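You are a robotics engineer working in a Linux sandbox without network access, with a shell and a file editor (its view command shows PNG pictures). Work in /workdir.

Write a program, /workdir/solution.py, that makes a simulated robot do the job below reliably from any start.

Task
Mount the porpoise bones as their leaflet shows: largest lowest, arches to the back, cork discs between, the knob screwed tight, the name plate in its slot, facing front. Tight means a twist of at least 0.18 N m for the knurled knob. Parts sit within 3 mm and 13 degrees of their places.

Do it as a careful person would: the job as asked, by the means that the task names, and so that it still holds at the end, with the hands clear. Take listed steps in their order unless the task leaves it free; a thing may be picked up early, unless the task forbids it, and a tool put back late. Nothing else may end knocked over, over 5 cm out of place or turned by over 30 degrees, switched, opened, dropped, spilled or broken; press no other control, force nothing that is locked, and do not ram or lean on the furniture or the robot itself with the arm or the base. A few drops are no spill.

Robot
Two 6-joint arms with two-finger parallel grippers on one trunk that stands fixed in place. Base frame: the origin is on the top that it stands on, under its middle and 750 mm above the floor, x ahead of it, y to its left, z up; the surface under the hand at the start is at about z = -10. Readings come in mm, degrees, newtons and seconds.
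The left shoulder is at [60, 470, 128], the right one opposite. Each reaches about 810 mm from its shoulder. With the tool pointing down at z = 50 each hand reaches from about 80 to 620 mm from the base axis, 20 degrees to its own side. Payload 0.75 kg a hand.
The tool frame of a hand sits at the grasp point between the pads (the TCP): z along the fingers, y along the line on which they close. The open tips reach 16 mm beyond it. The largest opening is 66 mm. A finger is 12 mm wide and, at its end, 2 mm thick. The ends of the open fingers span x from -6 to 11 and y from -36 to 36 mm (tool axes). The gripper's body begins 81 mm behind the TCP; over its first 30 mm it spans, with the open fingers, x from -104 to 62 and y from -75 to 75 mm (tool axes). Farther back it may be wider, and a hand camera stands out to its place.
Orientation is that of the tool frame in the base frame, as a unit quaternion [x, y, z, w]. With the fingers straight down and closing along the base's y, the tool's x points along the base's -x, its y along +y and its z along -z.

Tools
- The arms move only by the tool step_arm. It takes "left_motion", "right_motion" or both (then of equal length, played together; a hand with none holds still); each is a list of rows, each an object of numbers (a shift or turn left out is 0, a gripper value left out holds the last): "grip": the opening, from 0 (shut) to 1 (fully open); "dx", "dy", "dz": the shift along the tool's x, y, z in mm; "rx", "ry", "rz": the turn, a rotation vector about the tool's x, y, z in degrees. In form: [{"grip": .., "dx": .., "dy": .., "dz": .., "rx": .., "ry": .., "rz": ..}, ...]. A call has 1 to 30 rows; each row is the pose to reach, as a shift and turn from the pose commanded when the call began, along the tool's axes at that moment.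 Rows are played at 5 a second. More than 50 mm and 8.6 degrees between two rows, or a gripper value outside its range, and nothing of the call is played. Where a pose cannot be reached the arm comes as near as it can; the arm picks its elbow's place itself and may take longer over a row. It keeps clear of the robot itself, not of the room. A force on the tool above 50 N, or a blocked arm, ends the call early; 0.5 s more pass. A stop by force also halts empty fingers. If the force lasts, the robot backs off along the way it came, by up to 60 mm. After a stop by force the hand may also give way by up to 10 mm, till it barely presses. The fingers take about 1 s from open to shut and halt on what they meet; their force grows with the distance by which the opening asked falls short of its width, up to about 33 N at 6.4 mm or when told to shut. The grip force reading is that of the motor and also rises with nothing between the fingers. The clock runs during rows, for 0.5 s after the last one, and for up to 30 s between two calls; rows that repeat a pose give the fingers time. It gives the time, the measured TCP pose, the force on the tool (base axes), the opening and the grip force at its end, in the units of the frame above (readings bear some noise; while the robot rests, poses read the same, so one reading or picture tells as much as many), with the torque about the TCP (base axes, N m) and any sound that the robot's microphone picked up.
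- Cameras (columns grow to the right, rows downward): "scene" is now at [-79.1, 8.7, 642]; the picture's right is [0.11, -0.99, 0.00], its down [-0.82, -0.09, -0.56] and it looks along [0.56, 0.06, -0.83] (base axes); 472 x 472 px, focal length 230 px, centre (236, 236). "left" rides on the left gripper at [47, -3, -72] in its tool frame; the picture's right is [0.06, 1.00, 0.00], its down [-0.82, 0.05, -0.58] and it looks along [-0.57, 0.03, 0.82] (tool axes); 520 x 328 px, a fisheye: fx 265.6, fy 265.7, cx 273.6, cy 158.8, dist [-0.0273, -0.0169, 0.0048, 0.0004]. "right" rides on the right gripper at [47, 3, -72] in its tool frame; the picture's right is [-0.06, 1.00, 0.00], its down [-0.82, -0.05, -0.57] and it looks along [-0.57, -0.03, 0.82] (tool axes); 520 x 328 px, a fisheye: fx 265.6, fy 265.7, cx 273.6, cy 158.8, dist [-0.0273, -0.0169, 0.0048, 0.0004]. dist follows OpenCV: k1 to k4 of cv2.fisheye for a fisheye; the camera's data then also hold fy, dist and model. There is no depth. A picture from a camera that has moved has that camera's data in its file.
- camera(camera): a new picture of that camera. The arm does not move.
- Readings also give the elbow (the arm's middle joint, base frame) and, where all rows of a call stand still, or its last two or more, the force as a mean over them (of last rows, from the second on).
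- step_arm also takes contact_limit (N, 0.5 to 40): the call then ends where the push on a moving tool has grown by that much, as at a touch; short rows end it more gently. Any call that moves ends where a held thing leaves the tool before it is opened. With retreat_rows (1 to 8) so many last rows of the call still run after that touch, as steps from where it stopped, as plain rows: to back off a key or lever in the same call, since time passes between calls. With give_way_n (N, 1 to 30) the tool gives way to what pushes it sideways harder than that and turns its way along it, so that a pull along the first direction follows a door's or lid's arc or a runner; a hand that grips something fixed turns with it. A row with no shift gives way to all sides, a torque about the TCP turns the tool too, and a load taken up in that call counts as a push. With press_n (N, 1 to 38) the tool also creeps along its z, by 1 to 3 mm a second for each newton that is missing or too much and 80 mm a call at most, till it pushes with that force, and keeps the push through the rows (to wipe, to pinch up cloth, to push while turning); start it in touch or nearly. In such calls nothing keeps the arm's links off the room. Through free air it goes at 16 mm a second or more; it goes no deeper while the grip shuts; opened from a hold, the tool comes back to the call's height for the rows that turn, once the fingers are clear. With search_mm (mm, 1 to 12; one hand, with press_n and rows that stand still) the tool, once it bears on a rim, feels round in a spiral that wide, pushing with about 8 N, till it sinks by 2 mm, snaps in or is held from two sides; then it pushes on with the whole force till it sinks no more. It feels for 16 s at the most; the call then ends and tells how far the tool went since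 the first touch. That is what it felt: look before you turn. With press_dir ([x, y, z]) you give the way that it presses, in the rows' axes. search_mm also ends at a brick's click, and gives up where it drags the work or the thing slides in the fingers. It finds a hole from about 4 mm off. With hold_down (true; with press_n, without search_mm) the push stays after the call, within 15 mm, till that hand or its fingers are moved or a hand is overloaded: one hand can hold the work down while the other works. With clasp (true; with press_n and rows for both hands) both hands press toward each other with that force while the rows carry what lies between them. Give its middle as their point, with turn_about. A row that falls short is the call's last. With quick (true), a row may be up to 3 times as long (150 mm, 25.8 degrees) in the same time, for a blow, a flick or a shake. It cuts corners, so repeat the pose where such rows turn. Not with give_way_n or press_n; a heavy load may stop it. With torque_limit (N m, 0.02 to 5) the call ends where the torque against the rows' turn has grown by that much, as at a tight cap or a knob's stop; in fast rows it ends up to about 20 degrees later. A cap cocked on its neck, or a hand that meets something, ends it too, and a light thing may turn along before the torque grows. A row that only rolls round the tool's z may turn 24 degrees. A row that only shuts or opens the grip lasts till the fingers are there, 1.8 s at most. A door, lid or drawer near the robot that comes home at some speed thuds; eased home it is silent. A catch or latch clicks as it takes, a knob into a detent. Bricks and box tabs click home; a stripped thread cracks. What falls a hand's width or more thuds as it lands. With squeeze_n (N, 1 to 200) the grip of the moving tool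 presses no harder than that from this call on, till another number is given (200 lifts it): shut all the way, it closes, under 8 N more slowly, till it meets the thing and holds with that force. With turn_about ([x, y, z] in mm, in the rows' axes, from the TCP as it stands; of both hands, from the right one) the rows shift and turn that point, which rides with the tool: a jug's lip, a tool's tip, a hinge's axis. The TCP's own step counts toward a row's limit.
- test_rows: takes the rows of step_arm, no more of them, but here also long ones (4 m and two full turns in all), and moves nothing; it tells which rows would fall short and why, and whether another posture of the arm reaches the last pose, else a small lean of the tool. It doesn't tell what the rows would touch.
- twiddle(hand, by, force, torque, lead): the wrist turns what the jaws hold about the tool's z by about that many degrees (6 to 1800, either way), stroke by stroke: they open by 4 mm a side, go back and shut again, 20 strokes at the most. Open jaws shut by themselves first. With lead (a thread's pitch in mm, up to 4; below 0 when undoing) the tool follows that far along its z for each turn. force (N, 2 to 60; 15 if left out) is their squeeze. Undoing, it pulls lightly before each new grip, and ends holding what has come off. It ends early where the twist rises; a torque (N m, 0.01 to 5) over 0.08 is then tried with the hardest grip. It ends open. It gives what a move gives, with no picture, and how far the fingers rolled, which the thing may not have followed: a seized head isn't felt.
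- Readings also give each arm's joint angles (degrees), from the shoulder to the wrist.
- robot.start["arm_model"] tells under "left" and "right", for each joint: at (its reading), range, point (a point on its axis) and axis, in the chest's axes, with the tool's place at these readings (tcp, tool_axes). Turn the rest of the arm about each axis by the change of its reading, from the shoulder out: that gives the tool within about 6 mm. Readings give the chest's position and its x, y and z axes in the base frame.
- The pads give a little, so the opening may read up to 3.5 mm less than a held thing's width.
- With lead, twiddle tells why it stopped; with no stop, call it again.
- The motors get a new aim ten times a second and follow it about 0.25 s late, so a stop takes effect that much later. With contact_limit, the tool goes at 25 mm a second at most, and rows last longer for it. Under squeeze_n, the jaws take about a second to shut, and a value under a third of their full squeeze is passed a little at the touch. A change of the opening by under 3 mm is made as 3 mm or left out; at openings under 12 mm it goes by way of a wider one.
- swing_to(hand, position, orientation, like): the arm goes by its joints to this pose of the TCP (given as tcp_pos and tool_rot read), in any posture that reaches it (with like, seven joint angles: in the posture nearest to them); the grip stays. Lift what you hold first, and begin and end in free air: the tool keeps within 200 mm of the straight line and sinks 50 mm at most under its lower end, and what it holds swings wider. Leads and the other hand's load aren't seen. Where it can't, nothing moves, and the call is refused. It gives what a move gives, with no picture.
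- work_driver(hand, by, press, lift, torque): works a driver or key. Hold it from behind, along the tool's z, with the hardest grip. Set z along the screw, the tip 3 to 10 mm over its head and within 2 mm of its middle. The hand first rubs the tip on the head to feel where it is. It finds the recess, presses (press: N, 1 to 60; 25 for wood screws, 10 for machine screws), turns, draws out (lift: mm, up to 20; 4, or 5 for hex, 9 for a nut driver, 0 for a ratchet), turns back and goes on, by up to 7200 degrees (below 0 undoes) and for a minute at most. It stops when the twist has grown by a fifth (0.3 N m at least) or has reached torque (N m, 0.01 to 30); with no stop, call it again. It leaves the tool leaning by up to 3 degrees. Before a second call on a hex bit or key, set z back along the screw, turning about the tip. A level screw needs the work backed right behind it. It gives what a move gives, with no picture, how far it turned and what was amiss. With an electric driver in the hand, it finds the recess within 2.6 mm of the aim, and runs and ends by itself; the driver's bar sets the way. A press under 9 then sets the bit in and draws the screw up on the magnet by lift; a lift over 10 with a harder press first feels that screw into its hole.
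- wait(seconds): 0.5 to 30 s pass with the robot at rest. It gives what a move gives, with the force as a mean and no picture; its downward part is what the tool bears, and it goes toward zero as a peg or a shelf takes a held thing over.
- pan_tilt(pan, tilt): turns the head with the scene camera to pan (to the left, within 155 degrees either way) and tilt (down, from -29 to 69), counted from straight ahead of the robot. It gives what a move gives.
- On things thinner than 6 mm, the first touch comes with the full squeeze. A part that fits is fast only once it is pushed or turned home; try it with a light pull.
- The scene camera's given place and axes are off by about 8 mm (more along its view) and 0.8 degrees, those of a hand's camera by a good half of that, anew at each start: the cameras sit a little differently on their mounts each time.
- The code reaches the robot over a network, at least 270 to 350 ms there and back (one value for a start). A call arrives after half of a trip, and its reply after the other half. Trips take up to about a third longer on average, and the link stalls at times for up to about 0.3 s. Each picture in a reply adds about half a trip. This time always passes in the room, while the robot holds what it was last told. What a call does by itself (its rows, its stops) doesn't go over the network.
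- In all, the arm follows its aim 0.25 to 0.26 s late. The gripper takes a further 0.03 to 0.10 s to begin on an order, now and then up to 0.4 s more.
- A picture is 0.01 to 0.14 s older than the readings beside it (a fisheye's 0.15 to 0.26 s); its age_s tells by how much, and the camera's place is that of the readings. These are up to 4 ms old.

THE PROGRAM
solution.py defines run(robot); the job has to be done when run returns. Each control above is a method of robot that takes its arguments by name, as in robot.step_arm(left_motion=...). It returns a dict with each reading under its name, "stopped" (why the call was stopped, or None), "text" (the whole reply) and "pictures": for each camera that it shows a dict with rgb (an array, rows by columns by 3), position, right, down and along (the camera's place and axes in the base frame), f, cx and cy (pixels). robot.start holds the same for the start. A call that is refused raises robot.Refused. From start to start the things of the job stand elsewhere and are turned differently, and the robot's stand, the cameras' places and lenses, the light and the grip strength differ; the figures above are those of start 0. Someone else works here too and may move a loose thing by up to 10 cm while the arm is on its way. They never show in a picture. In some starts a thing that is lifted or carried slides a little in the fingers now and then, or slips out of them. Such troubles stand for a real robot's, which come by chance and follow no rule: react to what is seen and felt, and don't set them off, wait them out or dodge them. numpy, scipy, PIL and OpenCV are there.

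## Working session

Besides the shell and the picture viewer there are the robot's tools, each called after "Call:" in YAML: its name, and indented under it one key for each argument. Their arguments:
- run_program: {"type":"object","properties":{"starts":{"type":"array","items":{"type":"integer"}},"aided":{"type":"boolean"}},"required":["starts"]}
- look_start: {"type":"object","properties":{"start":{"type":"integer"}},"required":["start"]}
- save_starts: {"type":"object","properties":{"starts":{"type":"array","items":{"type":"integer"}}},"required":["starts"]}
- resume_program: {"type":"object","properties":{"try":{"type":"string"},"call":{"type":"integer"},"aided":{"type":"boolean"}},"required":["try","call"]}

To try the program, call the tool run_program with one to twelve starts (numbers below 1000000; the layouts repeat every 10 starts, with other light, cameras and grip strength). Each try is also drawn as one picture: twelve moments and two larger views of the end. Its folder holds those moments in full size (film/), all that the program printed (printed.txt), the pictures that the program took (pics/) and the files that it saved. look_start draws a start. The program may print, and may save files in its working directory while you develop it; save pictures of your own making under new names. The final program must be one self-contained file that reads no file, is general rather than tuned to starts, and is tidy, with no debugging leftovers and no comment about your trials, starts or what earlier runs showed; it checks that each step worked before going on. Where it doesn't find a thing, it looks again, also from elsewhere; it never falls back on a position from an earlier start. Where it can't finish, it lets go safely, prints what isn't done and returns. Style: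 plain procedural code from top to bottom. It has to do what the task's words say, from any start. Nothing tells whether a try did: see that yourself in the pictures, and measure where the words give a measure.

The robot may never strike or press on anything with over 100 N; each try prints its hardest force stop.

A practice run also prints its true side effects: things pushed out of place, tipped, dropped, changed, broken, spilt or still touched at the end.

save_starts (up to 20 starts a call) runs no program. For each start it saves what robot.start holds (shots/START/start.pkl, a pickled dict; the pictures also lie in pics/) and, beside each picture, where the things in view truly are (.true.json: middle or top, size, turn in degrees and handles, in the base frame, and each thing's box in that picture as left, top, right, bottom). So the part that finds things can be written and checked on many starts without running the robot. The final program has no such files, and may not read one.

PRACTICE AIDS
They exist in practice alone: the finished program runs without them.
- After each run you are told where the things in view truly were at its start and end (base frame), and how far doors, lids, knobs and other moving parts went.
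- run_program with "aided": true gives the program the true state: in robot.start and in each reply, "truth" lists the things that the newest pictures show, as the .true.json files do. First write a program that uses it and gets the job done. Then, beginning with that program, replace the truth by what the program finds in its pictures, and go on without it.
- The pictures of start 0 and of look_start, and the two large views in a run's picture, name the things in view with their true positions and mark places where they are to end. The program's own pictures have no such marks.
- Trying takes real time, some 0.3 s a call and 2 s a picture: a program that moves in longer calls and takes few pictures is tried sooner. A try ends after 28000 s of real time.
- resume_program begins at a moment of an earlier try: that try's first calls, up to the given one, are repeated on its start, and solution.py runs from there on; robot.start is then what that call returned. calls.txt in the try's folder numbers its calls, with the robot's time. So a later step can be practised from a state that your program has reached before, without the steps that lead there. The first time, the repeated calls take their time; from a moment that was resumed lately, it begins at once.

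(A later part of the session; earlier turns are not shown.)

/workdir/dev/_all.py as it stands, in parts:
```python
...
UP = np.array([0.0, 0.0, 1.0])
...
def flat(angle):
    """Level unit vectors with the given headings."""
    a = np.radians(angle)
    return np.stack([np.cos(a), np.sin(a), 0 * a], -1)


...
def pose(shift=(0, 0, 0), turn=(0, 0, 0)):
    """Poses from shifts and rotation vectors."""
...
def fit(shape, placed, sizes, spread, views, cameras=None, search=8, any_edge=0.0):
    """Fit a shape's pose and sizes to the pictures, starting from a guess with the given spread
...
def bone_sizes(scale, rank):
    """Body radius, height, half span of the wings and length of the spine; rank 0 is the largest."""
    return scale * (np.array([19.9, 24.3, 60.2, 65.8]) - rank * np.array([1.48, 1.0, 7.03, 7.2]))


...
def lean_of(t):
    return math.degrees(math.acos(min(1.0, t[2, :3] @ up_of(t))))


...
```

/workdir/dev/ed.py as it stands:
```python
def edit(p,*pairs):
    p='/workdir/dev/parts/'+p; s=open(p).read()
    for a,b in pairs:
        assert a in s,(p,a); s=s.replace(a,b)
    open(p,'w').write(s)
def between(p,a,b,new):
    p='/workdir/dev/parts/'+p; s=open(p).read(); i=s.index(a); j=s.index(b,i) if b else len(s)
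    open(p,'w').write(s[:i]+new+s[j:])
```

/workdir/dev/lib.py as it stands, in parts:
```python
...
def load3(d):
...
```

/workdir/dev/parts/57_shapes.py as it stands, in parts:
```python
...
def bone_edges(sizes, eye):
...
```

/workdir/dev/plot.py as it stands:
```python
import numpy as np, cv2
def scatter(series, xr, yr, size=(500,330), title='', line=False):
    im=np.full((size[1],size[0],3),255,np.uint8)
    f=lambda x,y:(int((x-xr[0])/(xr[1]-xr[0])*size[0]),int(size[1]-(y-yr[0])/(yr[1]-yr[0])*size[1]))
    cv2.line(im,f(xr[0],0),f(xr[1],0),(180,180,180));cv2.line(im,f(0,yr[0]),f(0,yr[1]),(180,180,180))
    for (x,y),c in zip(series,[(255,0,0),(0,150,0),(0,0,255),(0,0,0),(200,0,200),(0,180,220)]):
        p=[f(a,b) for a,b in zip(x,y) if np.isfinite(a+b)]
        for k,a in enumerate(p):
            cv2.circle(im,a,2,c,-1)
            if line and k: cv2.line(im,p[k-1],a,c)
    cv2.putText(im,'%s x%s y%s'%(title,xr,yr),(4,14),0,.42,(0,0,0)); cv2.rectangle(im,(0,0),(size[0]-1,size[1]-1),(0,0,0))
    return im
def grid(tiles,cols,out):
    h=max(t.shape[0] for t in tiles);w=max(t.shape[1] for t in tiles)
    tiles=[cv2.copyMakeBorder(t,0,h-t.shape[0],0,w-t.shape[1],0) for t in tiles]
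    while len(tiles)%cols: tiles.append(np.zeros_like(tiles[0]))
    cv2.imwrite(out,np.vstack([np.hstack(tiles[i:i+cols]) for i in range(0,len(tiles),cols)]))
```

```bash
cd /workdir && cat dev/parts/80_plate.py dev/parts/00_head.py dev/parts/05_debug.py dev/harness.py; sed -n 1,200p dev/parts/57_shapes.py | grep -n "def " 
```

```text
# ---------------------------------------------------------------- the name plate

def in_slot(plate):
    return world["stand"]["pose"] @ pose((SLOT_X * plate["sizes"][0], 0, plate["height"]))


def slot_corner(hand, plate):
    """The corner of the slot's mouth, and that of the plate's foot, which lie in front and away from the hand."""
    x, y, height = plate["sizes"][0] * np.array([-2, -32.8 * SIDE[hand], SLOT_TOP])
    corner = pose((x, y, -plate["height"]))
    return raised(in_slot(plate) @ corner, height), corner


def over_slot(hand, plate, x, y, z, dip, lean):
    """The plate's pose with its corner that far back, toward the hand and up from the slot's corner,
    with the corner dipped and the top leaning to the front."""
    mouth, corner = slot_corner(hand, plate)
    return mouth @ pose((x, y * SIDE[hand], z), (dip * SIDE[hand], -lean, 0)) @ inv(corner)


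def lettering(plate, placed, view):
    """How plainly the picture shows letters where the name would be, with the plate at that pose."""
    camera = camera_of(view)
    band = apply(placed, plate["sizes"][0] * grid([-2], np.arange(-26, 26, 0.5), [-5, -6.5, -8, -9.5]))
    uv = pixels(view, apply(inv(camera), band)).reshape(-1, 4, 2)
    clear = ndimage.minimum_filter1d(sample(clear_part(view), uv, cv2.INTER_NEAREST), 15, axis=0) > 0
    if unit(band.mean(0) - camera[:3, 3]) @ placed[:3, 0] < 0.25 or clear.mean() < 0.3:
        return 0.0
    light = np.log(sample(view["rgb"], uv) @ LIGHT + 10)
    ripple = ndimage.gaussian_filter1d(light, 1.2, axis=0) - ndimage.gaussian_filter1d(light, 5, axis=0)
    return np.median(np.abs(ripple[clear]))


def read_plate(plate):
    """Tell the standing plate's front and top from where its name is: its outline is the same four ways round."""
    place, views = middle_of(plate), []
    hand = nearer_hand(place)
    make_way(hand)
    set_opening(hand, FULL_OPENING)
    ahead = natural(hand, place) + wrap(heading(plate["pose"][:3, 0]) - natural(hand, place), 180)
    middle = pose(-UP * plate["height"] / 2)
    flips = middle @ pose(turn=[(0, 0, 0), (180, 0, 0), (0, 180, 0), (0, 0, 180)]) @ inv(middle)
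    for yaw in sorted((ahead, ahead + 180), key=lambda yaw: abs(wrap(yaw))):
        views += peek(hand, place, [(yaw + turn, pitch, far) for pitch in (30, 20, 10, 0, -10)
                                    for turn in (0, 20, -20, 40, -40, 50, -50) for far in (60, 80)])
        if views and not measure(plate, views, 3, 0, 5):
            raise Trouble("the name plate is not where it was")
        scores = [max([0] + [lettering(plate, plate["pose"] @ flip, view) for view in views]) for flip in flips]
        debug("read", 1000 * np.array(scores))
        if max(scores) > 0.02:
            plate["pose"] = plate["pose"] @ flips[np.argmax(scores)]
            break
    plate["read"] = True


def plate_plan(plate):
    """The cost, the hand and the grasp that suit the plate best."""
    points, plans = obstacles(plate), []
    for hand in HANDS:
        for pitch in (50, 45, 40, 35):
            for along in (14, 22):
                grasp = grasp_of(plate, -90 * SIDE[hand], pitch, along * SIDE[hand])
                tools = [in_slot(plate) @ grasp] + [over_slot(hand, plate, 0, 0, z, 7, 0) @ grasp for z in (-7, 0)]
                free = min(room(tool, 14, points[points[:, 2] > tool[2, 3]]) for tool in tools)
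                cost = taking_cost(hand, plate, grasp, points) + strain(hand, tools[0]) + max(0, 8 - free) ** 2
                plans.append((cost / 2 if free > 2 else np.inf, hand, grasp))
                LOG["plans"] = LOG.get("plans", []) + [(plans[-1][0], hand, pitch, along, free)]  # DEBUG
    return min(plans, key=lambda plan: plan[0])


def slot_plate(hand, plate):
    """Lead one lower corner of the held plate into the slot, then right the plate about that corner."""
    def tool_for(*place):
        return over_slot(hand, plate, *place) @ inv(plate["in hand"])

    def reached():
        mouth, corner = slot_corner(hand, plate)
        debug("  corner", (inv(mouth) @ tool_pose(hand) @ plate["in hand"] @ corner)[:3, 3] * [1, SIDE[hand], 1], truly("plate", "stand"))
        return (inv(mouth) @ tool_pose(hand) @ plate["in hand"] @ corner)[:3, 3] * [1, SIDE[hand], 1]

    def force(x, y, z):
        return in_slot(plate)[:3, :3] @ [x, y * SIDE[hand], z]

    travel(hand, backed(tool_for(2, 6, 9, 7, 12), 25))
    views = [look(hand)]
    for x in (2.3, 2.3, 0.8, 3.8, 1.5, 3):
        slide(hand, tool_for(x, 6, 6, 7, 12))
        view = look(hand)
        measure_held(hand, view)
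        if not measure_stand(views + [view], 1, 1):
            raise Trouble("the stand is not where it was")
        views = []
        settle(hand, tool_for(x, 6, 3, 7, 12), 0.7)
        slide(hand, tool_for(x, 6, -2, 7, 12), 2)
        reached()  # DEBUG
        bear(hand, force(-0.6, 0, -3))
        _, y, z = reached()
        slide(hand, tool_for(0, y, min(z, -2), 7, 0), 8, push=force(-0.3, 0, -3))
        slide(hand, tool_for(0, 0, min(reached()[2], -4), 7, 0), 3, push=force(0, -2, -2))
        _, y, z = reached()
        if z < -3:
            slide(hand, tool_for(0, y, -SLOT_TOP * plate["sizes"][0], 0, 0), 6, push=force(0, -1.5, -2))
            reached()  # DEBUG
            if gap(in_slot(plate), tool_pose(hand) @ plate["in hand"])[2] < 4:
                return bear(hand, 0 * UP)
        bear(hand, 0 * UP)
        slide(hand, raised(tool_pose(hand), 6 - z), 5)
    raise Trouble("the name plate does not go into the slot")


def mount_plate(plate):
    """Take the name plate, set it in its slot and see that it sits there."""
    check_stand(nearer_hand(middle_of(plate)))
    hand, grasp = planned(plate, plate_plan)
    take(hand, plate, grasp)
    slot_plate(hand, plate)
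    let_go(hand)
    plate["pose"], plate["sizes"][1] = in_slot(plate), SLOT_TOP * plate["sizes"][0]
    set_opening(hand, 40)
    yaw, views = heading(plate["pose"][:3, 0]), []
    for turn in (55, 15):
        views += peek(hand, plate["pose"][:3, 3], [(yaw - SIDE[hand] * (turn + more), pitch, far) for far in (90, 120)
                                                   for pitch in (30, 20, 40) for more in (0, 15, -15)])
    measure_stand(views)
    if not measure(plate, views, 1.5, 2, 1):
        raise Trouble("the name plate does not show in its slot")
    error = gap(in_slot(plate), plate["pose"])
    debug("plate", error, truly("plate", "stand"))
    if np.linalg.norm(error[:3]) > 2.5 or np.linalg.norm(error[3:]) > 6:
        raise Trouble("the name plate does not sit in its slot")
    world["mounted"].append(plate)
"""Mount the porpoise tail: six bones with cork discs between them, the knob, the name plate.

Lengths are in mm, angles in degrees, poses are 4 x 4 matrices in the base frame.
"""
import math

import cv2
import numpy as np
from scipy import ndimage
from scipy.spatial import cKDTree
from scipy.spatial.transform import Rotation

HANDS = ("left", "right")
SIDE = {"left": 1, "right": -1}
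JOINTS = [0, 1, 3, 4, 5, 6]
UP = np.array([0.0, 0.0, 1.0])
FULL_OPENING = 66.0
STIFFNESS = np.array([32, 225, 220, 55, 70, 10])   # of the joints, in N m per radian

# The stand at scale 1, from the middle of its wooden block's top face.
ROD_TIP, COLLAR_TOP, SLOT_X, SLOT_TOP, BOARD_TOP = 177.0, 9.1, -50.4, 8.2, -22.0
RAIL_TOP = 9.0   # the rail that the discs lie on, over the board

ROUND = ("disc", "knob")   # the kinds of part that look the same from all sides

# The twist on the knob as read at the wrist, in N m: the least that counts (the 0.18 asked for and the
# joint's friction), and the one, with a margin, at which the hand stops turning.
LEAST_TWIST, FINAL_TWIST = 0.23, 0.32

arms = {}    # per hand: joint model, calibration, last command and last readings
world = {}   # the robot and what is known of the things on the board


class Trouble(Exception):
    """A step did not work out; the message tells why."""

import pickle  # DEBUG
np.set_printoptions(precision=1, suppress=True, linewidth=200)  # DEBUG
LOG = {"events": [], "lines": []}  # DEBUG
def debug(*words, views=None, placed=None, thing=None):  # DEBUG
    text = " ".join(f"{w:.2f}" if isinstance(w, float) else str(w) for w in words)  # DEBUG
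    LOG["lines"].append(f"[{LOG.get('calls', 0)}] " + text)  # DEBUG
    if views is not None:  # DEBUG
        LOG["events"].append(dict(line=len(LOG["lines"]) - 1, views=views, placed=placed, shape=thing["shape"].__name__, sizes=thing["sizes"].copy(),  # DEBUG
                                  stand=(world["stand"]["pose"].copy(), world["stand"]["sizes"].copy()) if "stand" in world else None))  # DEBUG

def checkpoint(tag):  # DEBUG
    w = {k: v for k, v in world.items() if k not in ("robot", "views")}  # DEBUG
    for t in w["things"]:  # DEBUG
        if "shape" in t: t["shape"] = t["shape"].__name__  # DEBUG
    pickle.dump((arms, w), open(f"state{LOG.get('calls', 0)}.pkl", "wb"))  # DEBUG
    for t in w["things"]:  # DEBUG
        if "shape" in t: t["shape"] = globals()[t["shape"]]  # DEBUG
    debug("checkpoint", tag)  # DEBUG
def restore(robot, path):  # DEBUG
    a, w = pickle.load(open(path, "rb"))  # DEBUG
    arms.update(a); world.update(w); world["robot"] = robot  # DEBUG
    LOG["calls"] = int(path.split("state")[-1][:-4])  # DEBUG
    for t in w["things"]:  # DEBUG
        if "shape" in t: t["shape"] = globals()[t["shape"]]  # DEBUG
def truly(*words):  # DEBUG
    r = ([r[2] for r in LOG.get("replies", []) if "truth" in r[2]] or [{}])[-1]  # DEBUG
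    return " ".join("%s(%d,%d,%d y%d t%d)" % (w[:5], *t["centre"][:2], t["foot_top_z"][0], t["yaw"], t["tilt"]) for w in words for t in r.get("truth", []) if w in t["name"])  # DEBUG

class Counted:
    def __init__(self, robot):
        self.robot, self.start, self.Refused = robot, robot.start, robot.Refused
        LOG["replies"] = []
    def __getattr__(self, name):
        def call(**kw):
            LOG["calls"] = LOG.get("calls", 0) + 1
            reply = getattr(self.robot, name)(**kw)
            LOG["replies"].append((LOG["calls"], name, {k: v for k, v in reply.items() if k != "pictures"}))
            return reply
        return call

inner_run = run
def run(robot):
    import traceback
    try:
        inner_run(Counted(robot))
    except Exception:
        print(traceback.format_exc()[-700:]); debug(traceback.format_exc())
    def pack(v, ext, *a):
        v.pop("smooth", None); v.pop("clear", None)
        if v["rgb"].ndim == 3: v["rgb"] = cv2.imencode(ext, v["rgb"], list(a))[1].ravel()
    for v in LOG.get("survey", []): pack(v, ".png")
    for e in LOG["events"] + [dict(views=v) for _, v in LOG.get("searches", [])]:
        for v in e["views"]: pack(v, ".jpg", cv2.IMWRITE_JPEG_QUALITY, 93, cv2.IMWRITE_JPEG_SAMPLING_FACTOR, cv2.IMWRITE_JPEG_SAMPLING_FACTOR_444)
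    LOG["arms"] = {h: {k: v for k, v in arms[h].items() if k != "held"} for h in HANDS}
    open("log.txt", "w").write("\n".join(LOG["lines"]) + "\n")
    pickle.dump(LOG, open("log.pkl", "wb"))
5:def rim(radius, z, eye, contrast, low, high, round_off=0.0, count=36, worth=1.0):
15:def moved(edges, t):
19:def tube(points, radius, contrast, seen=True):
25:def oblong(x0, x1, y0, y1, z, counts, contrast, seen=(1, 1, 1, 1), inset=0.12):
32:def bone_sizes(scale, rank):
37:def bone_edges(sizes, eye):
63:def disc_edges(sizes, eye):
70:def knob_edges(sizes, eye):
82:def holder_edges(middle, foot, scale, eye, contrast, worth=1.0):
90:def plate_edges(sizes, eye):
103:def stand_edges(sizes, eye):
```

```bash
cd /workdir && sed -n 1,62p dev/parts/57_shapes.py; sed -n 60,116p dev/parts/55_fit.py; ls; ls -d tries/028* 2>/dev/null
```

```text
# ---------------------------------------------------------------- the shapes of the things
# A part's origin is the middle of its top face; x points to its back and z up.

def rim(radius, z, eye, contrast, low, high, round_off=0.0, count=36, worth=1.0):
    """A level circle; seen where the wall through it faces the eye by between low and high."""
    angles = np.linspace(0, 360, count + 1)
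    points = flat(angles) * (radius - round_off) + UP * z
    facing = (flat(angles[1:] - 180 / count) * unit(eye - (points[1:] + points[:-1]) / 2)).sum(1)
    edges = curve(points, contrast, worth * ((facing > low) & (facing < high)), round_off)
    edges[:, :6] = np.roll(edges[:, :6], 3 * (eye[2] < z), axis=1)
    return edges


def moved(edges, t):
    return np.hstack([apply(t, edges[:, :3]), apply(t, edges[:, 3:6]), edges[:, 6:]])


def tube(points, radius, contrast, seen=True):
    """Both sides of a round bar."""
    radius, seen = (np.broadcast_to(v, len(points) - 1) for v in (radius, seen))
    return np.vstack([curve(points, contrast, seen, radius), curve(points[::-1], contrast, seen[::-1], radius[::-1])])


def oblong(x0, x1, y0, y1, z, counts, contrast, seen=(1, 1, 1, 1), inset=0.12):
    """A level rectangle without its corners: front, right, back and left side."""
    corners = np.array([[x0, y1, z], [x0, y0, z], [x1, y0, z], [x1, y1, z], [x0, y1, z]], float)
    return np.vstack([line(a + inset * (b - a), b + inset * (a - b), counts[k % 2], contrast, seen[k])
                      for k, (a, b) in enumerate(zip(corners, corners[1:]))])


def bone_sizes(scale, rank):
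    """Body radius, height, half span of the wings and length of the spine; rank 0 is the largest."""
    return scale * (np.array([19.9, 24.3, 60.2, 65.8]) - rank * np.array([1.48, 1.0, 7.03, 7.2]))


def bone_edges(sizes, eye):
    scale, rank = sizes
    radius, height, span, spine = bone_sizes(scale, rank)
    hole = 3.96 * scale
    parts = [oblong(-hole, hole, -hole, hole, 0, (4, 4), -LIGHT, (2, 2, 2, 2), 0.16),
             rim(radius + 0.1, -1.9, eye, PALE, -1, 0.1, 1.5), rim(radius + 0.1, 1.5 - height, eye, PALE, 0.25, 1, 1.5),
             rim(radius - 1.6, -0.2, eye, -PALE, 0.3, 1, worth=0.4),
             tube(np.linspace(-0.5, -0.85, 4)[:, None] * height * UP, radius * np.array([0.93, 0.94, 0.97]), PALE,
                  0.6 * (math.hypot(*eye[:2]) > 1.3 * eye[2]))]
    wing = (radius + 2, span, 6.6 * scale - height, 2.2, np.linspace(6.5, 7.5, 8) * scale * (1 - rank / 15), 2.1)
    back = (radius + 12, spine, scale * (0.86 * rank - 15.8), 0, np.full(8, 2.15 * scale), 5.1 * scale)
    for angle, (first, last, z, sweep, wide, thick) in ((90, wing), (-90, wing), (0, back)):
        out = flat(angle)
        points = np.linspace(out * first, out * (last - min(4, wide[-1])) + [sweep, 0, 0], 9) + UP * z
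        middle = (points[1:] + points[:-1]) / 2
        sight = eye - middle
        slant = np.arctan2(sight[:, 2], np.abs(sight @ flat(angle + 90)))
        level = sight[:, :2] / np.maximum(sight[:, 2:], 1e-3)
        past = np.clip(-(middle[:, :2] * level).sum(1) / (level ** 2 + 1e-9).sum(1), -z - height, -z)
        seen = 0.6 * (np.linalg.norm(middle[:, :2] + past[:, None] * level, axis=1) > radius + 2)
        parts.append(tube(points, np.hypot(wide * np.sin(slant), thick * np.cos(slant)), PALE, seen))
        tip = out * (last - wide[-1]) + flat(angle + np.linspace(-40, 40, 4)) * (wide[-1] - 1.5)
        parts.append(curve(tip + [sweep, 0, z], PALE, seen[-1], 1.5))
    return np.vstack(parts)


        tries = mean + rng.standard_normal((1200, len(spread))) @ root.T
        columns = np.clip(np.round(2 * (tries @ jac.T - offsets[0])), 0, len(offsets) - 1).astype(int)
        score = soft[rows, columns].mean(1) - 0.002 * ((tries / spread) ** 2).sum(1)
        elite = tries[np.argsort(-score)[:30]]
        mean = elite[:6].mean(0)
        root = np.linalg.cholesky(np.atleast_2d(np.cov(elite.T)) + np.diag((0.03 * spread) ** 2))
    return mean


def fit(shape, placed, sizes, spread, views, cameras=None, search=8, any_edge=0.0):
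    """Fit a shape's pose and sizes to the pictures, starting from a guess with the given spread
    (shifts, turns, sizes); any_edge is the worth of edges whose colours are not as expected.
    Returns the pose, the sizes and the share of edges found."""
    cameras = [camera_of(view) for view in views] if cameras is None else cameras
    spread = np.pad(np.array(spread, float), (0, 6 + len(sizes) - len(spread)))
    free = np.flatnonzero(spread)
    slack = np.concatenate([spread[free], np.full(2 * len(views), 0.5 if len(views) > 1 else 0.01)])
    x, share = np.zeros(len(slack)), 0.0

    def state(values):
        full = np.zeros(len(spread))
        full[free] = values[:len(free)]
        return placed @ pose(full[:3], full[3:6]), sizes + full[6:]

    for turn, width in enumerate((search, min(search, 5), 3, 2, 2)):
        offsets, parts = np.arange(-width, width + 0.1, 0.5), []
        for k, (view, camera) in enumerate(zip(views, cameras)):
            edges, middle, left, length = edge_places(shape, *state(x), view, camera)
            own = slice(len(free) + 2 * k, len(free) + 2 * k + 2)
            jac = np.zeros((len(edges), len(x)))
            for n, nudge in enumerate(np.eye(len(x))[:len(free)] * 0.01):
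                jac[:, n] = ((edge_places(shape, *state(x + nudge), view, camera)[1] - middle) * left).sum(1) / 0.01
            jac[:, own], middle = left, middle + x[own]
            near = middle[:, None] + left[:, None] * [[-1.5], [1.5]]
            keep = (edges[:, 9] > 0) & (length > 0.5) & sample(clear_part(view), near, cv2.INTER_NEAREST).all(1)
            if keep.any():
                strength = edge_strength(view, edges[keep], middle[keep], left[keep], length[keep], offsets, any_edge)
                parts.append((jac[keep], strength, edges[keep, 9] * np.minimum(length[keep] / 4, 1)))
        if sum(len(part[0]) for part in parts) < 12:
            return placed, sizes, 0.0
        jac, strength, worth = (np.concatenate(column) for column in zip(*parts))
        if turn == 0:
            x[:len(free)] = best_shift(jac[:, :len(free)], strength * worth[:, None], offsets, spread[free])
            continue
        rows = np.arange(len(jac))
        peak = (strength * np.exp(-0.5 * (offsets / width) ** 2))[:, 1:-1].argmax(1) + 1
        before, top, after = (strength[rows, peak + k] for k in (-1, 0, 1))
        miss = offsets[peak] + np.clip(0.25 * (after - before) / np.maximum(2 * top - before - after, 1e-3), -0.5, 0.5)
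        step = np.zeros(len(x))
        for scale in (width / 2, width / 3, width / 3):
            weight = 4 * worth * top ** 2 / (1 + ((miss - jac @ step) / scale) ** 2) ** 2
            step = np.linalg.solve((jac.T * weight) @ jac + np.diag(slack ** -2.0),
                                   jac.T @ (weight * miss) - x / slack ** 2)
        x += step
        share = np.average((np.abs(miss - jac @ step) < 1) & (top > 0.3), weights=worth)
    return *state(x), share

dev
pics
runs
shots
solution.py
start0
v
```

```bash
cd /workdir && ls runs | tail -22; du -sh runs; df -h . | tail -1; cat dev/show.py | head -40; grep -n "find bone\|measure bone.* 3 \[" runs/028_start68/log.txt | head -60; cat dev/t39.py
```

```text
024_start33
024_start36
024_start37
025_start50
025_start51
025_start52
025_start53
025_start54
025_start55
025_start56
025_start57
025_start58
025_start59
026_start57
027_start50
027_start58
028_start60
028_start61
028_start62
028_start65
028_start66
028_start68
4.6G	runs
/dev/vda        252G  6.1G   76G   8% /
from lib import *
import argparse
a=argparse.ArgumentParser(); a.add_argument('d'); a.add_argument('lines'); a.add_argument('--all',action='store_true'); a.add_argument('--stand',action='store_true'); a.add_argument('--scale',type=float,default=1.7); a.add_argument('--cols',type=int,default=4); a.add_argument('--size',default='390x300'); a=a.parse_args()
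lines=[]
for w in a.lines.split(','):
    p=[int(x) for x in w.split('-')]; lines+=range(p[0],p[-1]+1)
show(load3(glob.glob('runs/'+a.d+'*')[0]),lines,last=not a.all,stand=a.stand,scale=a.scale,cols=a.cols,size=tuple(int(x) for x in a.size.split('x')))
3:[87] find bone 1 0.97 [ 394.3 -322.    32.7] 0.27 [ 0. -0.  1.] 0.00
4:[87] find bone 2 0.96 [423.1 118.4  30.9] -9.82 [0. 0. 1.] 0.00
5:[87] find bone 3 0.94 [323.6 147.7  29.1] -81.03 [-0.  0.  1.] 0.00
6:[87] find bone 4 0.93 [ 271.6 -372.6   29.1] -15.90 [-0.  0.  1.] 0.00
7:[87] find bone 5 0.93 [ 293.8 -213.    27.4] 3.35 [-0.  0.  1.] 0.00
8:[87] find bone 6 0.92 [346.6  20.9  26.3] -9.08 [-0.  0.  1.] 0.00
21:[113] measure bone 1 3 [-0.   0.  -0.1  0.  -0.   0. ] 0.88
31:[148] find bone 1 0.95 [ 394.1 -237.2   32.5] -65.72 [0. 0. 1.] 0.00
32:[154] measure bone 1 3 [ 0.   0.1 -0.3  0.  -0.  -0.1] 0.88
33:[154] measure bone 1 3 [ 0.  0. -0. -0. -0. -0.] 0.90
38:[162] measure bone 1 3 [-0.   0.1  0.2  0.  -0.   0. ] 0.86
102:[291] measure bone 2 3 [-0.1  0.   0.1  0.   0.   0.1] 0.90
112:[325] find bone 2 0.97 [398.7  94.2  30.5] 11.66 [0. 0. 1.] 0.00
113:[331] measure bone 2 3 [-0.6  0.6  0.7 -0.  -0.   0.2] 0.90
114:[331] measure bone 2 3 [-0.  0.  0. -0. -0.  0.] 0.90
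119:[341] measure bone 2 3 [-0.2 -0.2  0.2 -0.   0.   0.1] 0.89
184:[462] measure bone 3 3 [-0.1  0.1  0.2 -0.  -0.  -0.1] 0.84
194:[503] find bone 3 0.66 [376.5  11.8  30.7] -78.75 [0. 0. 1.] 0.00
195:[509] measure bone 3 3 [-0.2  0.7 -0.1 -0.   0.   5.6] 0.67
196:[509] measure bone 3 3 [ 0.   0.   0.  -0.  -0.   0.2] 0.67
201:[520] measure bone 3 3 [-0.1  0.1  0.1 -0.   0.   0.8] 0.66
209:[555] find bone 3 0.74 [305.3 110.5  29.9] 173.48 [-0.  0.  1.] 0.00
210:[561] measure bone 3 3 [-0.4  0.3  0.1  0.   0.   6.5] 0.71
211:[561] measure bone 3 3 [-0.  0.  0.  0. -0.  0.] 0.71
216:[569] measure bone 3 3 [-0.2 -0.   0.2 -0.   0.   0.1] 0.73
224:[590] measure bone 3 3 [-0.1 -0.   0.3 -0.  -0.   0. ] 0.76
288:[707] measure bone 4 3 [-0.1 -0.  -0.  -0.  -0.   0. ] 0.92
310:[763] find bone 4 0.74 [ 489.3 -146.6   30.4] 136.47 [0. 0. 1.] 0.00
311:[769] measure bone 4 3 [ 0.8  0.2 -0.9 -0.   0.  -5.7] 0.73
312:[769] measure bone 4 3 [-0.  -0.   0.  -0.   0.  -0.2] 0.74
317:[778] measure bone 4 3 [ 0.2  0.   0.  -0.   0.  -0.2] 0.70
325:[798] measure bone 4 3 [-0.  -0.2  0.2  2.5  1.   0.5] 0.79
386:[912] measure bone 5 3 [ 0.  -0.1  0.1  0.  -0.   0.1] 0.95
408:[964] find bone 5 0.82 [ 288.6 -187.7   29.9] -172.98 [-0. -0.  1.] 16.77
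409:[970] measure bone 5 3 [ 0.2 -0.1  1.1  3.1  0.7 -4.5] 0.75
410:[970] measure bone 5 3 [-0. -0.  0. -0.  0. -0.] 0.75
415:[978] measure bone 5 3 [ 0.   0.   0.3  0.1 -0.4  0.3] 0.78
487:[1134] find bone 6 0.94 [350.5  60.4  26.4] -23.58 [-0. -0.  1.] 0.00
488:[1140] measure bone 6 3 [-0.6  0.8  0.7 -0.  -0.  -0.1] 0.94
489:[1140] measure bone 6 3 [-0.  0.  0. -0. -0. -0.] 0.94
494:[1151] measure bone 6 3 [-0.1 -0.1 -0.   0.   0.   0.1] 0.96
504:[1189] find bone 6 0.93 [356.3  -1.7  28.5] -23.24 [-0. -0.  1.] 5.40
505:[1195] measure bone 6 3 [-0.3  0.7  0.  -0.8 -1.1  0.2] 0.92
506:[1195] measure bone 6 3 [-0.  0.  0.  0. -0.  0.] 0.93
511:[1204] measure bone 6 3 [ 0.2 -0.  -0.3 -0.3 -0.2 -0. ] 0.90
523:[1240] find bone 6 0.93 [434.2  34.3  27.1] -3.28 [-0. -0.  1.] 0.00
524:[1246] measure bone 6 3 [-0.4  0.6  0.3 -0.   0.  -0.1] 0.92
525:[1246] measure bone 6 3 [ 0. -0. -0. -0. -0.  0.] 0.91
530:[1256] measure bone 6 3 [-0.2 -0.1 -0.   0.  -0.   0.1] 0.98
import pickle,sys,numpy as np
N={'bone 1':'largest vertebra','bone 2':'second largest vertebra','bone 3':'third largest vertebra','bone 4':'third smallest vertebra','bone 5':'second smallest vertebra','bone 6':'smallest vertebra','knob':'knurled knob','name plate':'name plate'}
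for d in sys.argv[1:]:
    L=pickle.load(open(d+'/log.pkl','rb')); o=[]
    for l in L['lines']:
        if '] DROP' in l:
            n=int(l[1:l.index(']')]); name=l.split('DROP ')[1].split(' lift')[0].split(' carry')[0]; z=float(l[l.rindex('[')+1:-1].split()[2])
            if name not in N: o.append('d%d'%z); continue
            T=[t for k,_,r in L['replies'] if k>n+4 for t in r.get('truth',[]) if t['name']==N[name]]
            o.append('%s%s@%d:z%d>t%s'%(name[0],name[-1],n,z,T[0]['tilt'] if T else '?'))
    print(d[-2:],' '.join(o))
```

```bash
cd /workdir && cat dev/lib.py | head -60; grep -n "def load3" -A22 dev/lib.py | head -40
```

```text
import glob,pickle,json,sys,time,os
_src=''.join(open(f).read() for f in sorted(glob.glob('/workdir/dev/parts/*.py')))
open('/workdir/dev/_all.py','w').write(_src)
exec(compile(_src,'/workdir/dev/_all.py','exec'))
np.set_printoptions(precision=2,suppress=True,linewidth=200)
from plot import scatter, grid as tiles
class Fake: pass
def truth(st):
    return json.load(open('/workdir/shots/%d/pics/000_scene.true.json'%st))['things']
def load_log(f):
    D=pickle.load(open(f,'rb')); r=Fake(); r.start=D['start']; begin(r)
    V=[]
    for e in D['log']:
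        note(e['reply']); r.camera=lambda camera,e=e:{'pictures':{camera:e['pic']}}
        v=look(e['hand']); v['tag']=e.get('tag'); V.append(v)
    return V
SPREAD=np.tile([1.5]*3+[2.5]*3+[5]*3+[.7]*3,2)
def full_calib(V):
    M=matched_rays(V)
    return calibrate(V,M,np.zeros(24),SPREAD,np.zeros(24),(25,15,10,7,5,3,2,1.4,1,.7,.5,.5,.5))
def load2(f, recal=True):
    D=pickle.load(open(f,'rb')); r=Fake(); r.start=D['start']; begin(r); V=D['views']
    x=D['x']
    if recal:
        if os.path.exists(f+'.x.npy'): x=np.load(f+'.x.npy')
        else:
            setx(x); W=[v for v in V if v['tag']=='survey']+[v for v in V if v['tag'] not in('survey','opening')][::3]
            x=calibrate(W,matched_rays(W),np.zeros(24),SPREAD,x,(2,1,.7,.5,.5,.5))[0]; np.save(f+'.x.npy',x); print((x-D['x']).reshape(2,12))
    setx(x)
    return V,D['truth']
def setx(x):
    for hand,v in zip(HANDS,x.reshape(2,12)):
        arm=arms[hand]; arm['offset'],arm['mount']=v[:6].copy(),pose(v[6:9])@arm['told mount']@pose(turn=v[9:])
def proj(v,P): return pixels(v,apply(inv(camera_of(v)),P))
def zoom(v,centre,size,scale,pts=(),gamma=.8,cam=None):
    """upright crop round a world point; pts = list of (world points, bgr)"""
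    cam=camera_of(v) if cam is None else cam
    pr=lambda P: pixels(v,apply(inv(cam),P))
    c=pr(centre); w,h=size
    A=np.array([[-scale,0,w/2+scale*c[0]],[0,-scale,h/2+scale*c[1]]])
    im=cv2.warpAffine((255*(v['rgb'][...,::-1]/255)**gamma).astype(np.uint8),A,(w,h),flags=cv2.INTER_CUBIC)
    for P,col in pts:
        for p in (pr(P) if np.shape(P)[-1]==3 else np.array(P)).reshape(-1,2)@A[:,:2].T+A[:,2]:
            if np.isfinite(p).all() and abs(p).max()<5000: cv2.circle(im,(int(p[0]*4),int(p[1]*4)),4,col,-1,cv2.LINE_AA,2)
    return im
def top_of(t): return np.array(t['centre'][:2]+[t['foot_top_z'][1]],float)
def ortho(v,origin,ex,ey,size,k,tick=5,gamma=.8,raw=False):
    w,h=size
    X,Y=np.meshgrid((np.arange(w)-w/2)/k,(h/2-np.arange(h))/k)
    P=origin+X[...,None]*ex+Y[...,None]*ey
    im=sample(v['rgb'],proj(v,P),cv2.INTER_CUBIC)[...,::-1]
    if raw: return im
    return ticks((255*(im/255)**gamma).astype(np.uint8),k,tick)
def ticks(im,k,tick):
    im=np.ascontiguousarray(im); h,w=im.shape[:2]
    for i in range(-40,41):
        for j in range(-40,41):
            x,y=int(round(w/2+i*tick*k)),int(round(h/2-j*tick*k))
            if 0<=x<w and 0<=y<h: cv2.circle(im,(x,y),1,(0,0,255) if i==0 or j==0 else (255,80,0),-1)
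    return im
73:def load3(d):
74-    L=pickle.load(open(d+'/log.pkl','rb'))
75-    for v in L.get('survey',[])+[v for e in L.get('events',[]) for v in e['views']]:
76-        if v['rgb'].ndim==1: v['rgb']=cv2.imdecode(v['rgb'],1)
77-    if 'arms' in L:
78-        arms.update(L['arms']); arms['left']['held']=arms['right']['held']=None
79-        world.update({"things": [], "mounted": [], "floor": 0.0, "fixed points": robot_points()}); return L
80-    r=Fake(); r.start=L['start']; begin(r)
81-    for h in HANDS: arms[h]['offset'],arms[h]['mount']=L['calib'][h]
82-    return L
83-def masked(v):
84-    w=dict(v); m=clear_part(v); e=cv2.morphologyEx(m,cv2.MORPH_GRADIENT,np.ones((2,2),np.uint8))>0
85-    w['rgb']=v['rgb'].copy(); w['rgb'][e]=(0,200,255); return w
86-def show(L,lines,out='v/m1.png',cols=4,size=(390,300),scale=1.7,last=True,stand=False):
87-    T=[]
88-    for e in L['events']:
89-        if e['line']+1 in lines:
90-            for v in (e['views'][-1:] if last else e['views'][-4:]):
91-                cam=camera_of(v); pts=[]
92-                for shape,P,sz,col in [(globals()[e['shape']],e['placed'],e['sizes'],(0,0,255))]+([(stand_edges,*e['stand'],(255,0,0))] if stand and e['stand'] else []):
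93-                    ed,m,l,ln=edge_places(shape,P,sz,v,cam); pts.append((m[ed[:,9]>0],col))
94-                im=zoom(masked(v),apply(e['placed'],(0,0,-8)),size,scale,pts)
95-                cv2.putText(im,'%d %s'%(e['line']+1,L['lines'][e['line']][:30]),(3,14),0,.45,(255,255,0),1); T.append(im)
```

```bash
cd /workdir && cat > dev/t40.py <<'E'
from lib import *
for d in sorted(glob.glob('runs/028_start*')):
    L=load3(d)
    for e in L['events']:
        l=L['lines'][e['line']]
        if 'measure bone' in l and 'find bone' in L['lines'][e['line']-2]:
            h=bone_sizes(*e['sizes'])[1]
            P=e['placed']@pose(-UP*h,(180,0,0))
            for sp,se in (((3,3,3,8,8,5),12),((1,1,1,3,3,2),4)):
                P,_,s=fit(bone_edges,P,e['sizes'],sp,e['views'],search=se)
            print(d[-2:],l[:22],l[-4:],'flipped %.2f lean %.1f'%(s,lean_of(P)))
E
PYTHONPATH=dev python dev/t40.py
```

```text
Traceback (most recent call last):
  File "/workdir/dev/t40.py", line 1, in <module>
    from lib import *
  File "/workdir/dev/lib.py", line 4, in <module>
    exec(compile(_src,'/workdir/dev/_all.py','exec'))
    ~~~~^^^^^^^^^^^^^^^^^^^^^^^^^^^^^^^^^^^^^^^^^^^^^
  File "/workdir/dev/_all.py", line 7, in <module>
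    import cv2
ModuleNotFoundError: No module named 'cv2'
```

```bash
cd /workdir && python dev/t40.py | awk '{printf "%s | ", $0; if (NR%2==0) print ""}' | sed 's/measure //g'
```

```text
60 [152] bone 1 3 0.91 flipped 0.29 lean 4.4 | 60 [326] bone 2 3 0.91 flipped 0.28 lean 2.2 | 
60 [540] bone 3 3 0.94 flipped 0.34 lean 10.2 | 60 [707] bone 4 3 0.83 flipped 0.37 lean 4.4 | 
60 [885] bone 5 3 0.84 flipped 0.27 lean 30.9 | 61 [152] bone 1 3 0.93 flipped 0.27 lean 3.7 | 
61 [323] bone 2 3 0.94 flipped 0.35 lean 4.0 | 62 [151] bone 1 3 0.95 flipped 0.32 lean 2.4 | 
62 [196] bone 1 3 0.94 flipped 0.34 lean 2.0 | 65 [154] bone 1 3 0.91 flipped 0.24 lean 4.8 | 
65 [322] bone 2 3 0.91 flipped 0.32 lean 3.1 | 65 [488] bone 3 3 0.88 flipped 0.37 lean 15.9 | 
65 [653] bone 4 3 0.89 flipped 0.28 lean 25.3 | 65 [805] bone 5 3 0.91 flipped 0.32 lean 10.0 | 
66 [152] bone 1 3 0.90 flipped 0.26 lean 5.7 | 66 [307] bone 2 3 0.87 flipped 0.29 lean 4.7 | 
66 [355] bone 2 3 0.86 flipped 0.33 lean 5.2 | 66 [523] bone 3 3 0.93 flipped 0.30 lean 2.6 | 
66 [686] bone 4 3 0.92 flipped 0.36 lean 26.4 | 66 [844] bone 5 3 0.92 flipped 0.36 lean 26.6 | 
66 [1005] bone 6  0.85 flipped 0.40 lean 4.7 | 68 [154] bone 1 3 0.90 flipped 0.26 lean 9.3 | 
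68 [331] bone 2 3 0.90 flipped 0.29 lean 4.0 | 68 [509] bone 3 3 0.67 flipped 0.30 lean 5.1 | 
68 [561] bone 3 3 0.71 flipped 0.41 lean 0.9 | 68 [769] bone 4 3 0.74 flipped 0.43 lean 0.3 | 
68 [970] bone 5 3 0.75 flipped 0.49 lean 19.5 | 68 [1140] bone 6  0.94 flipped 0.37 lean 2.6 | 
68 [1195] bone 6  0.93 flipped 0.37 lean 5.4 | 68 [1246] bone 6  0.91 flipped 0.35 lean 4.4 | 
```

```bash
cd /workdir && python - <<'E'
import sys; sys.path.insert(0,'dev')
from ed import *
edit('57_shapes.py',('''def bone_edges(sizes, eye):
''','''def bone_edges(sizes, eye, upside_down=False):
'''),('''        out = flat(angle)
        points = np''','''        out, z = flat(angle), -height - z if upside_down else z
        points = np'''),('''def disc_edges(''','''def upturned_bone_edges(sizes, eye):
    return bone_edges(sizes, eye, True)


def disc_edges('''))
E
cat > dev/t40.py <<'E'
from lib import *
for d in sorted(glob.glob('runs/028_start*')):
    L=load3(d); o=[]
    for e in L['events']:
        l=L['lines'][e['line']]
        if 'measure bone' in l and 'find bone' in L['lines'][e['line']-2]:
            r=[]
            for shape in (bone_edges,upturned_bone_edges):
                P=e['placed']
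                for sp,se in (((2,2,2,5,5,8),12),((1,1,1,3,3,2),4)):
                    P,_,s=fit(shape,P,e['sizes'],sp,e['views'],search=se); r.append(s)
            o.append('%s:%d/%d,%d'%(l.split()[3],100*r[1],100*r[2],100*r[3]))
    print(d[-2:],*o)
E
python dev/t40.py
```

```text
60 1:94/65,66 2:91/65,64 3:94/70,70 4:84/62,63 5:84/69,69
61 1:93/67,66 2:94/68,70
62 1:92/66,66 1:94/66,67
65 1:87/63,64 2:89/67,68 3:89/64,64 4:88/74,73 5:90/75,75
66 1:90/65,66 2:89/65,65 2:88/68,67 3:93/68,69 4:93/70,69 5:93/76,76 6:84/73,74
68 1:88/62,63 2:91/65,65 3:67/69,68 3:70/83,83 4:72/82,81 5:74/86,88 6:93/83,83 6:92/82,81 6:93/82,82
```

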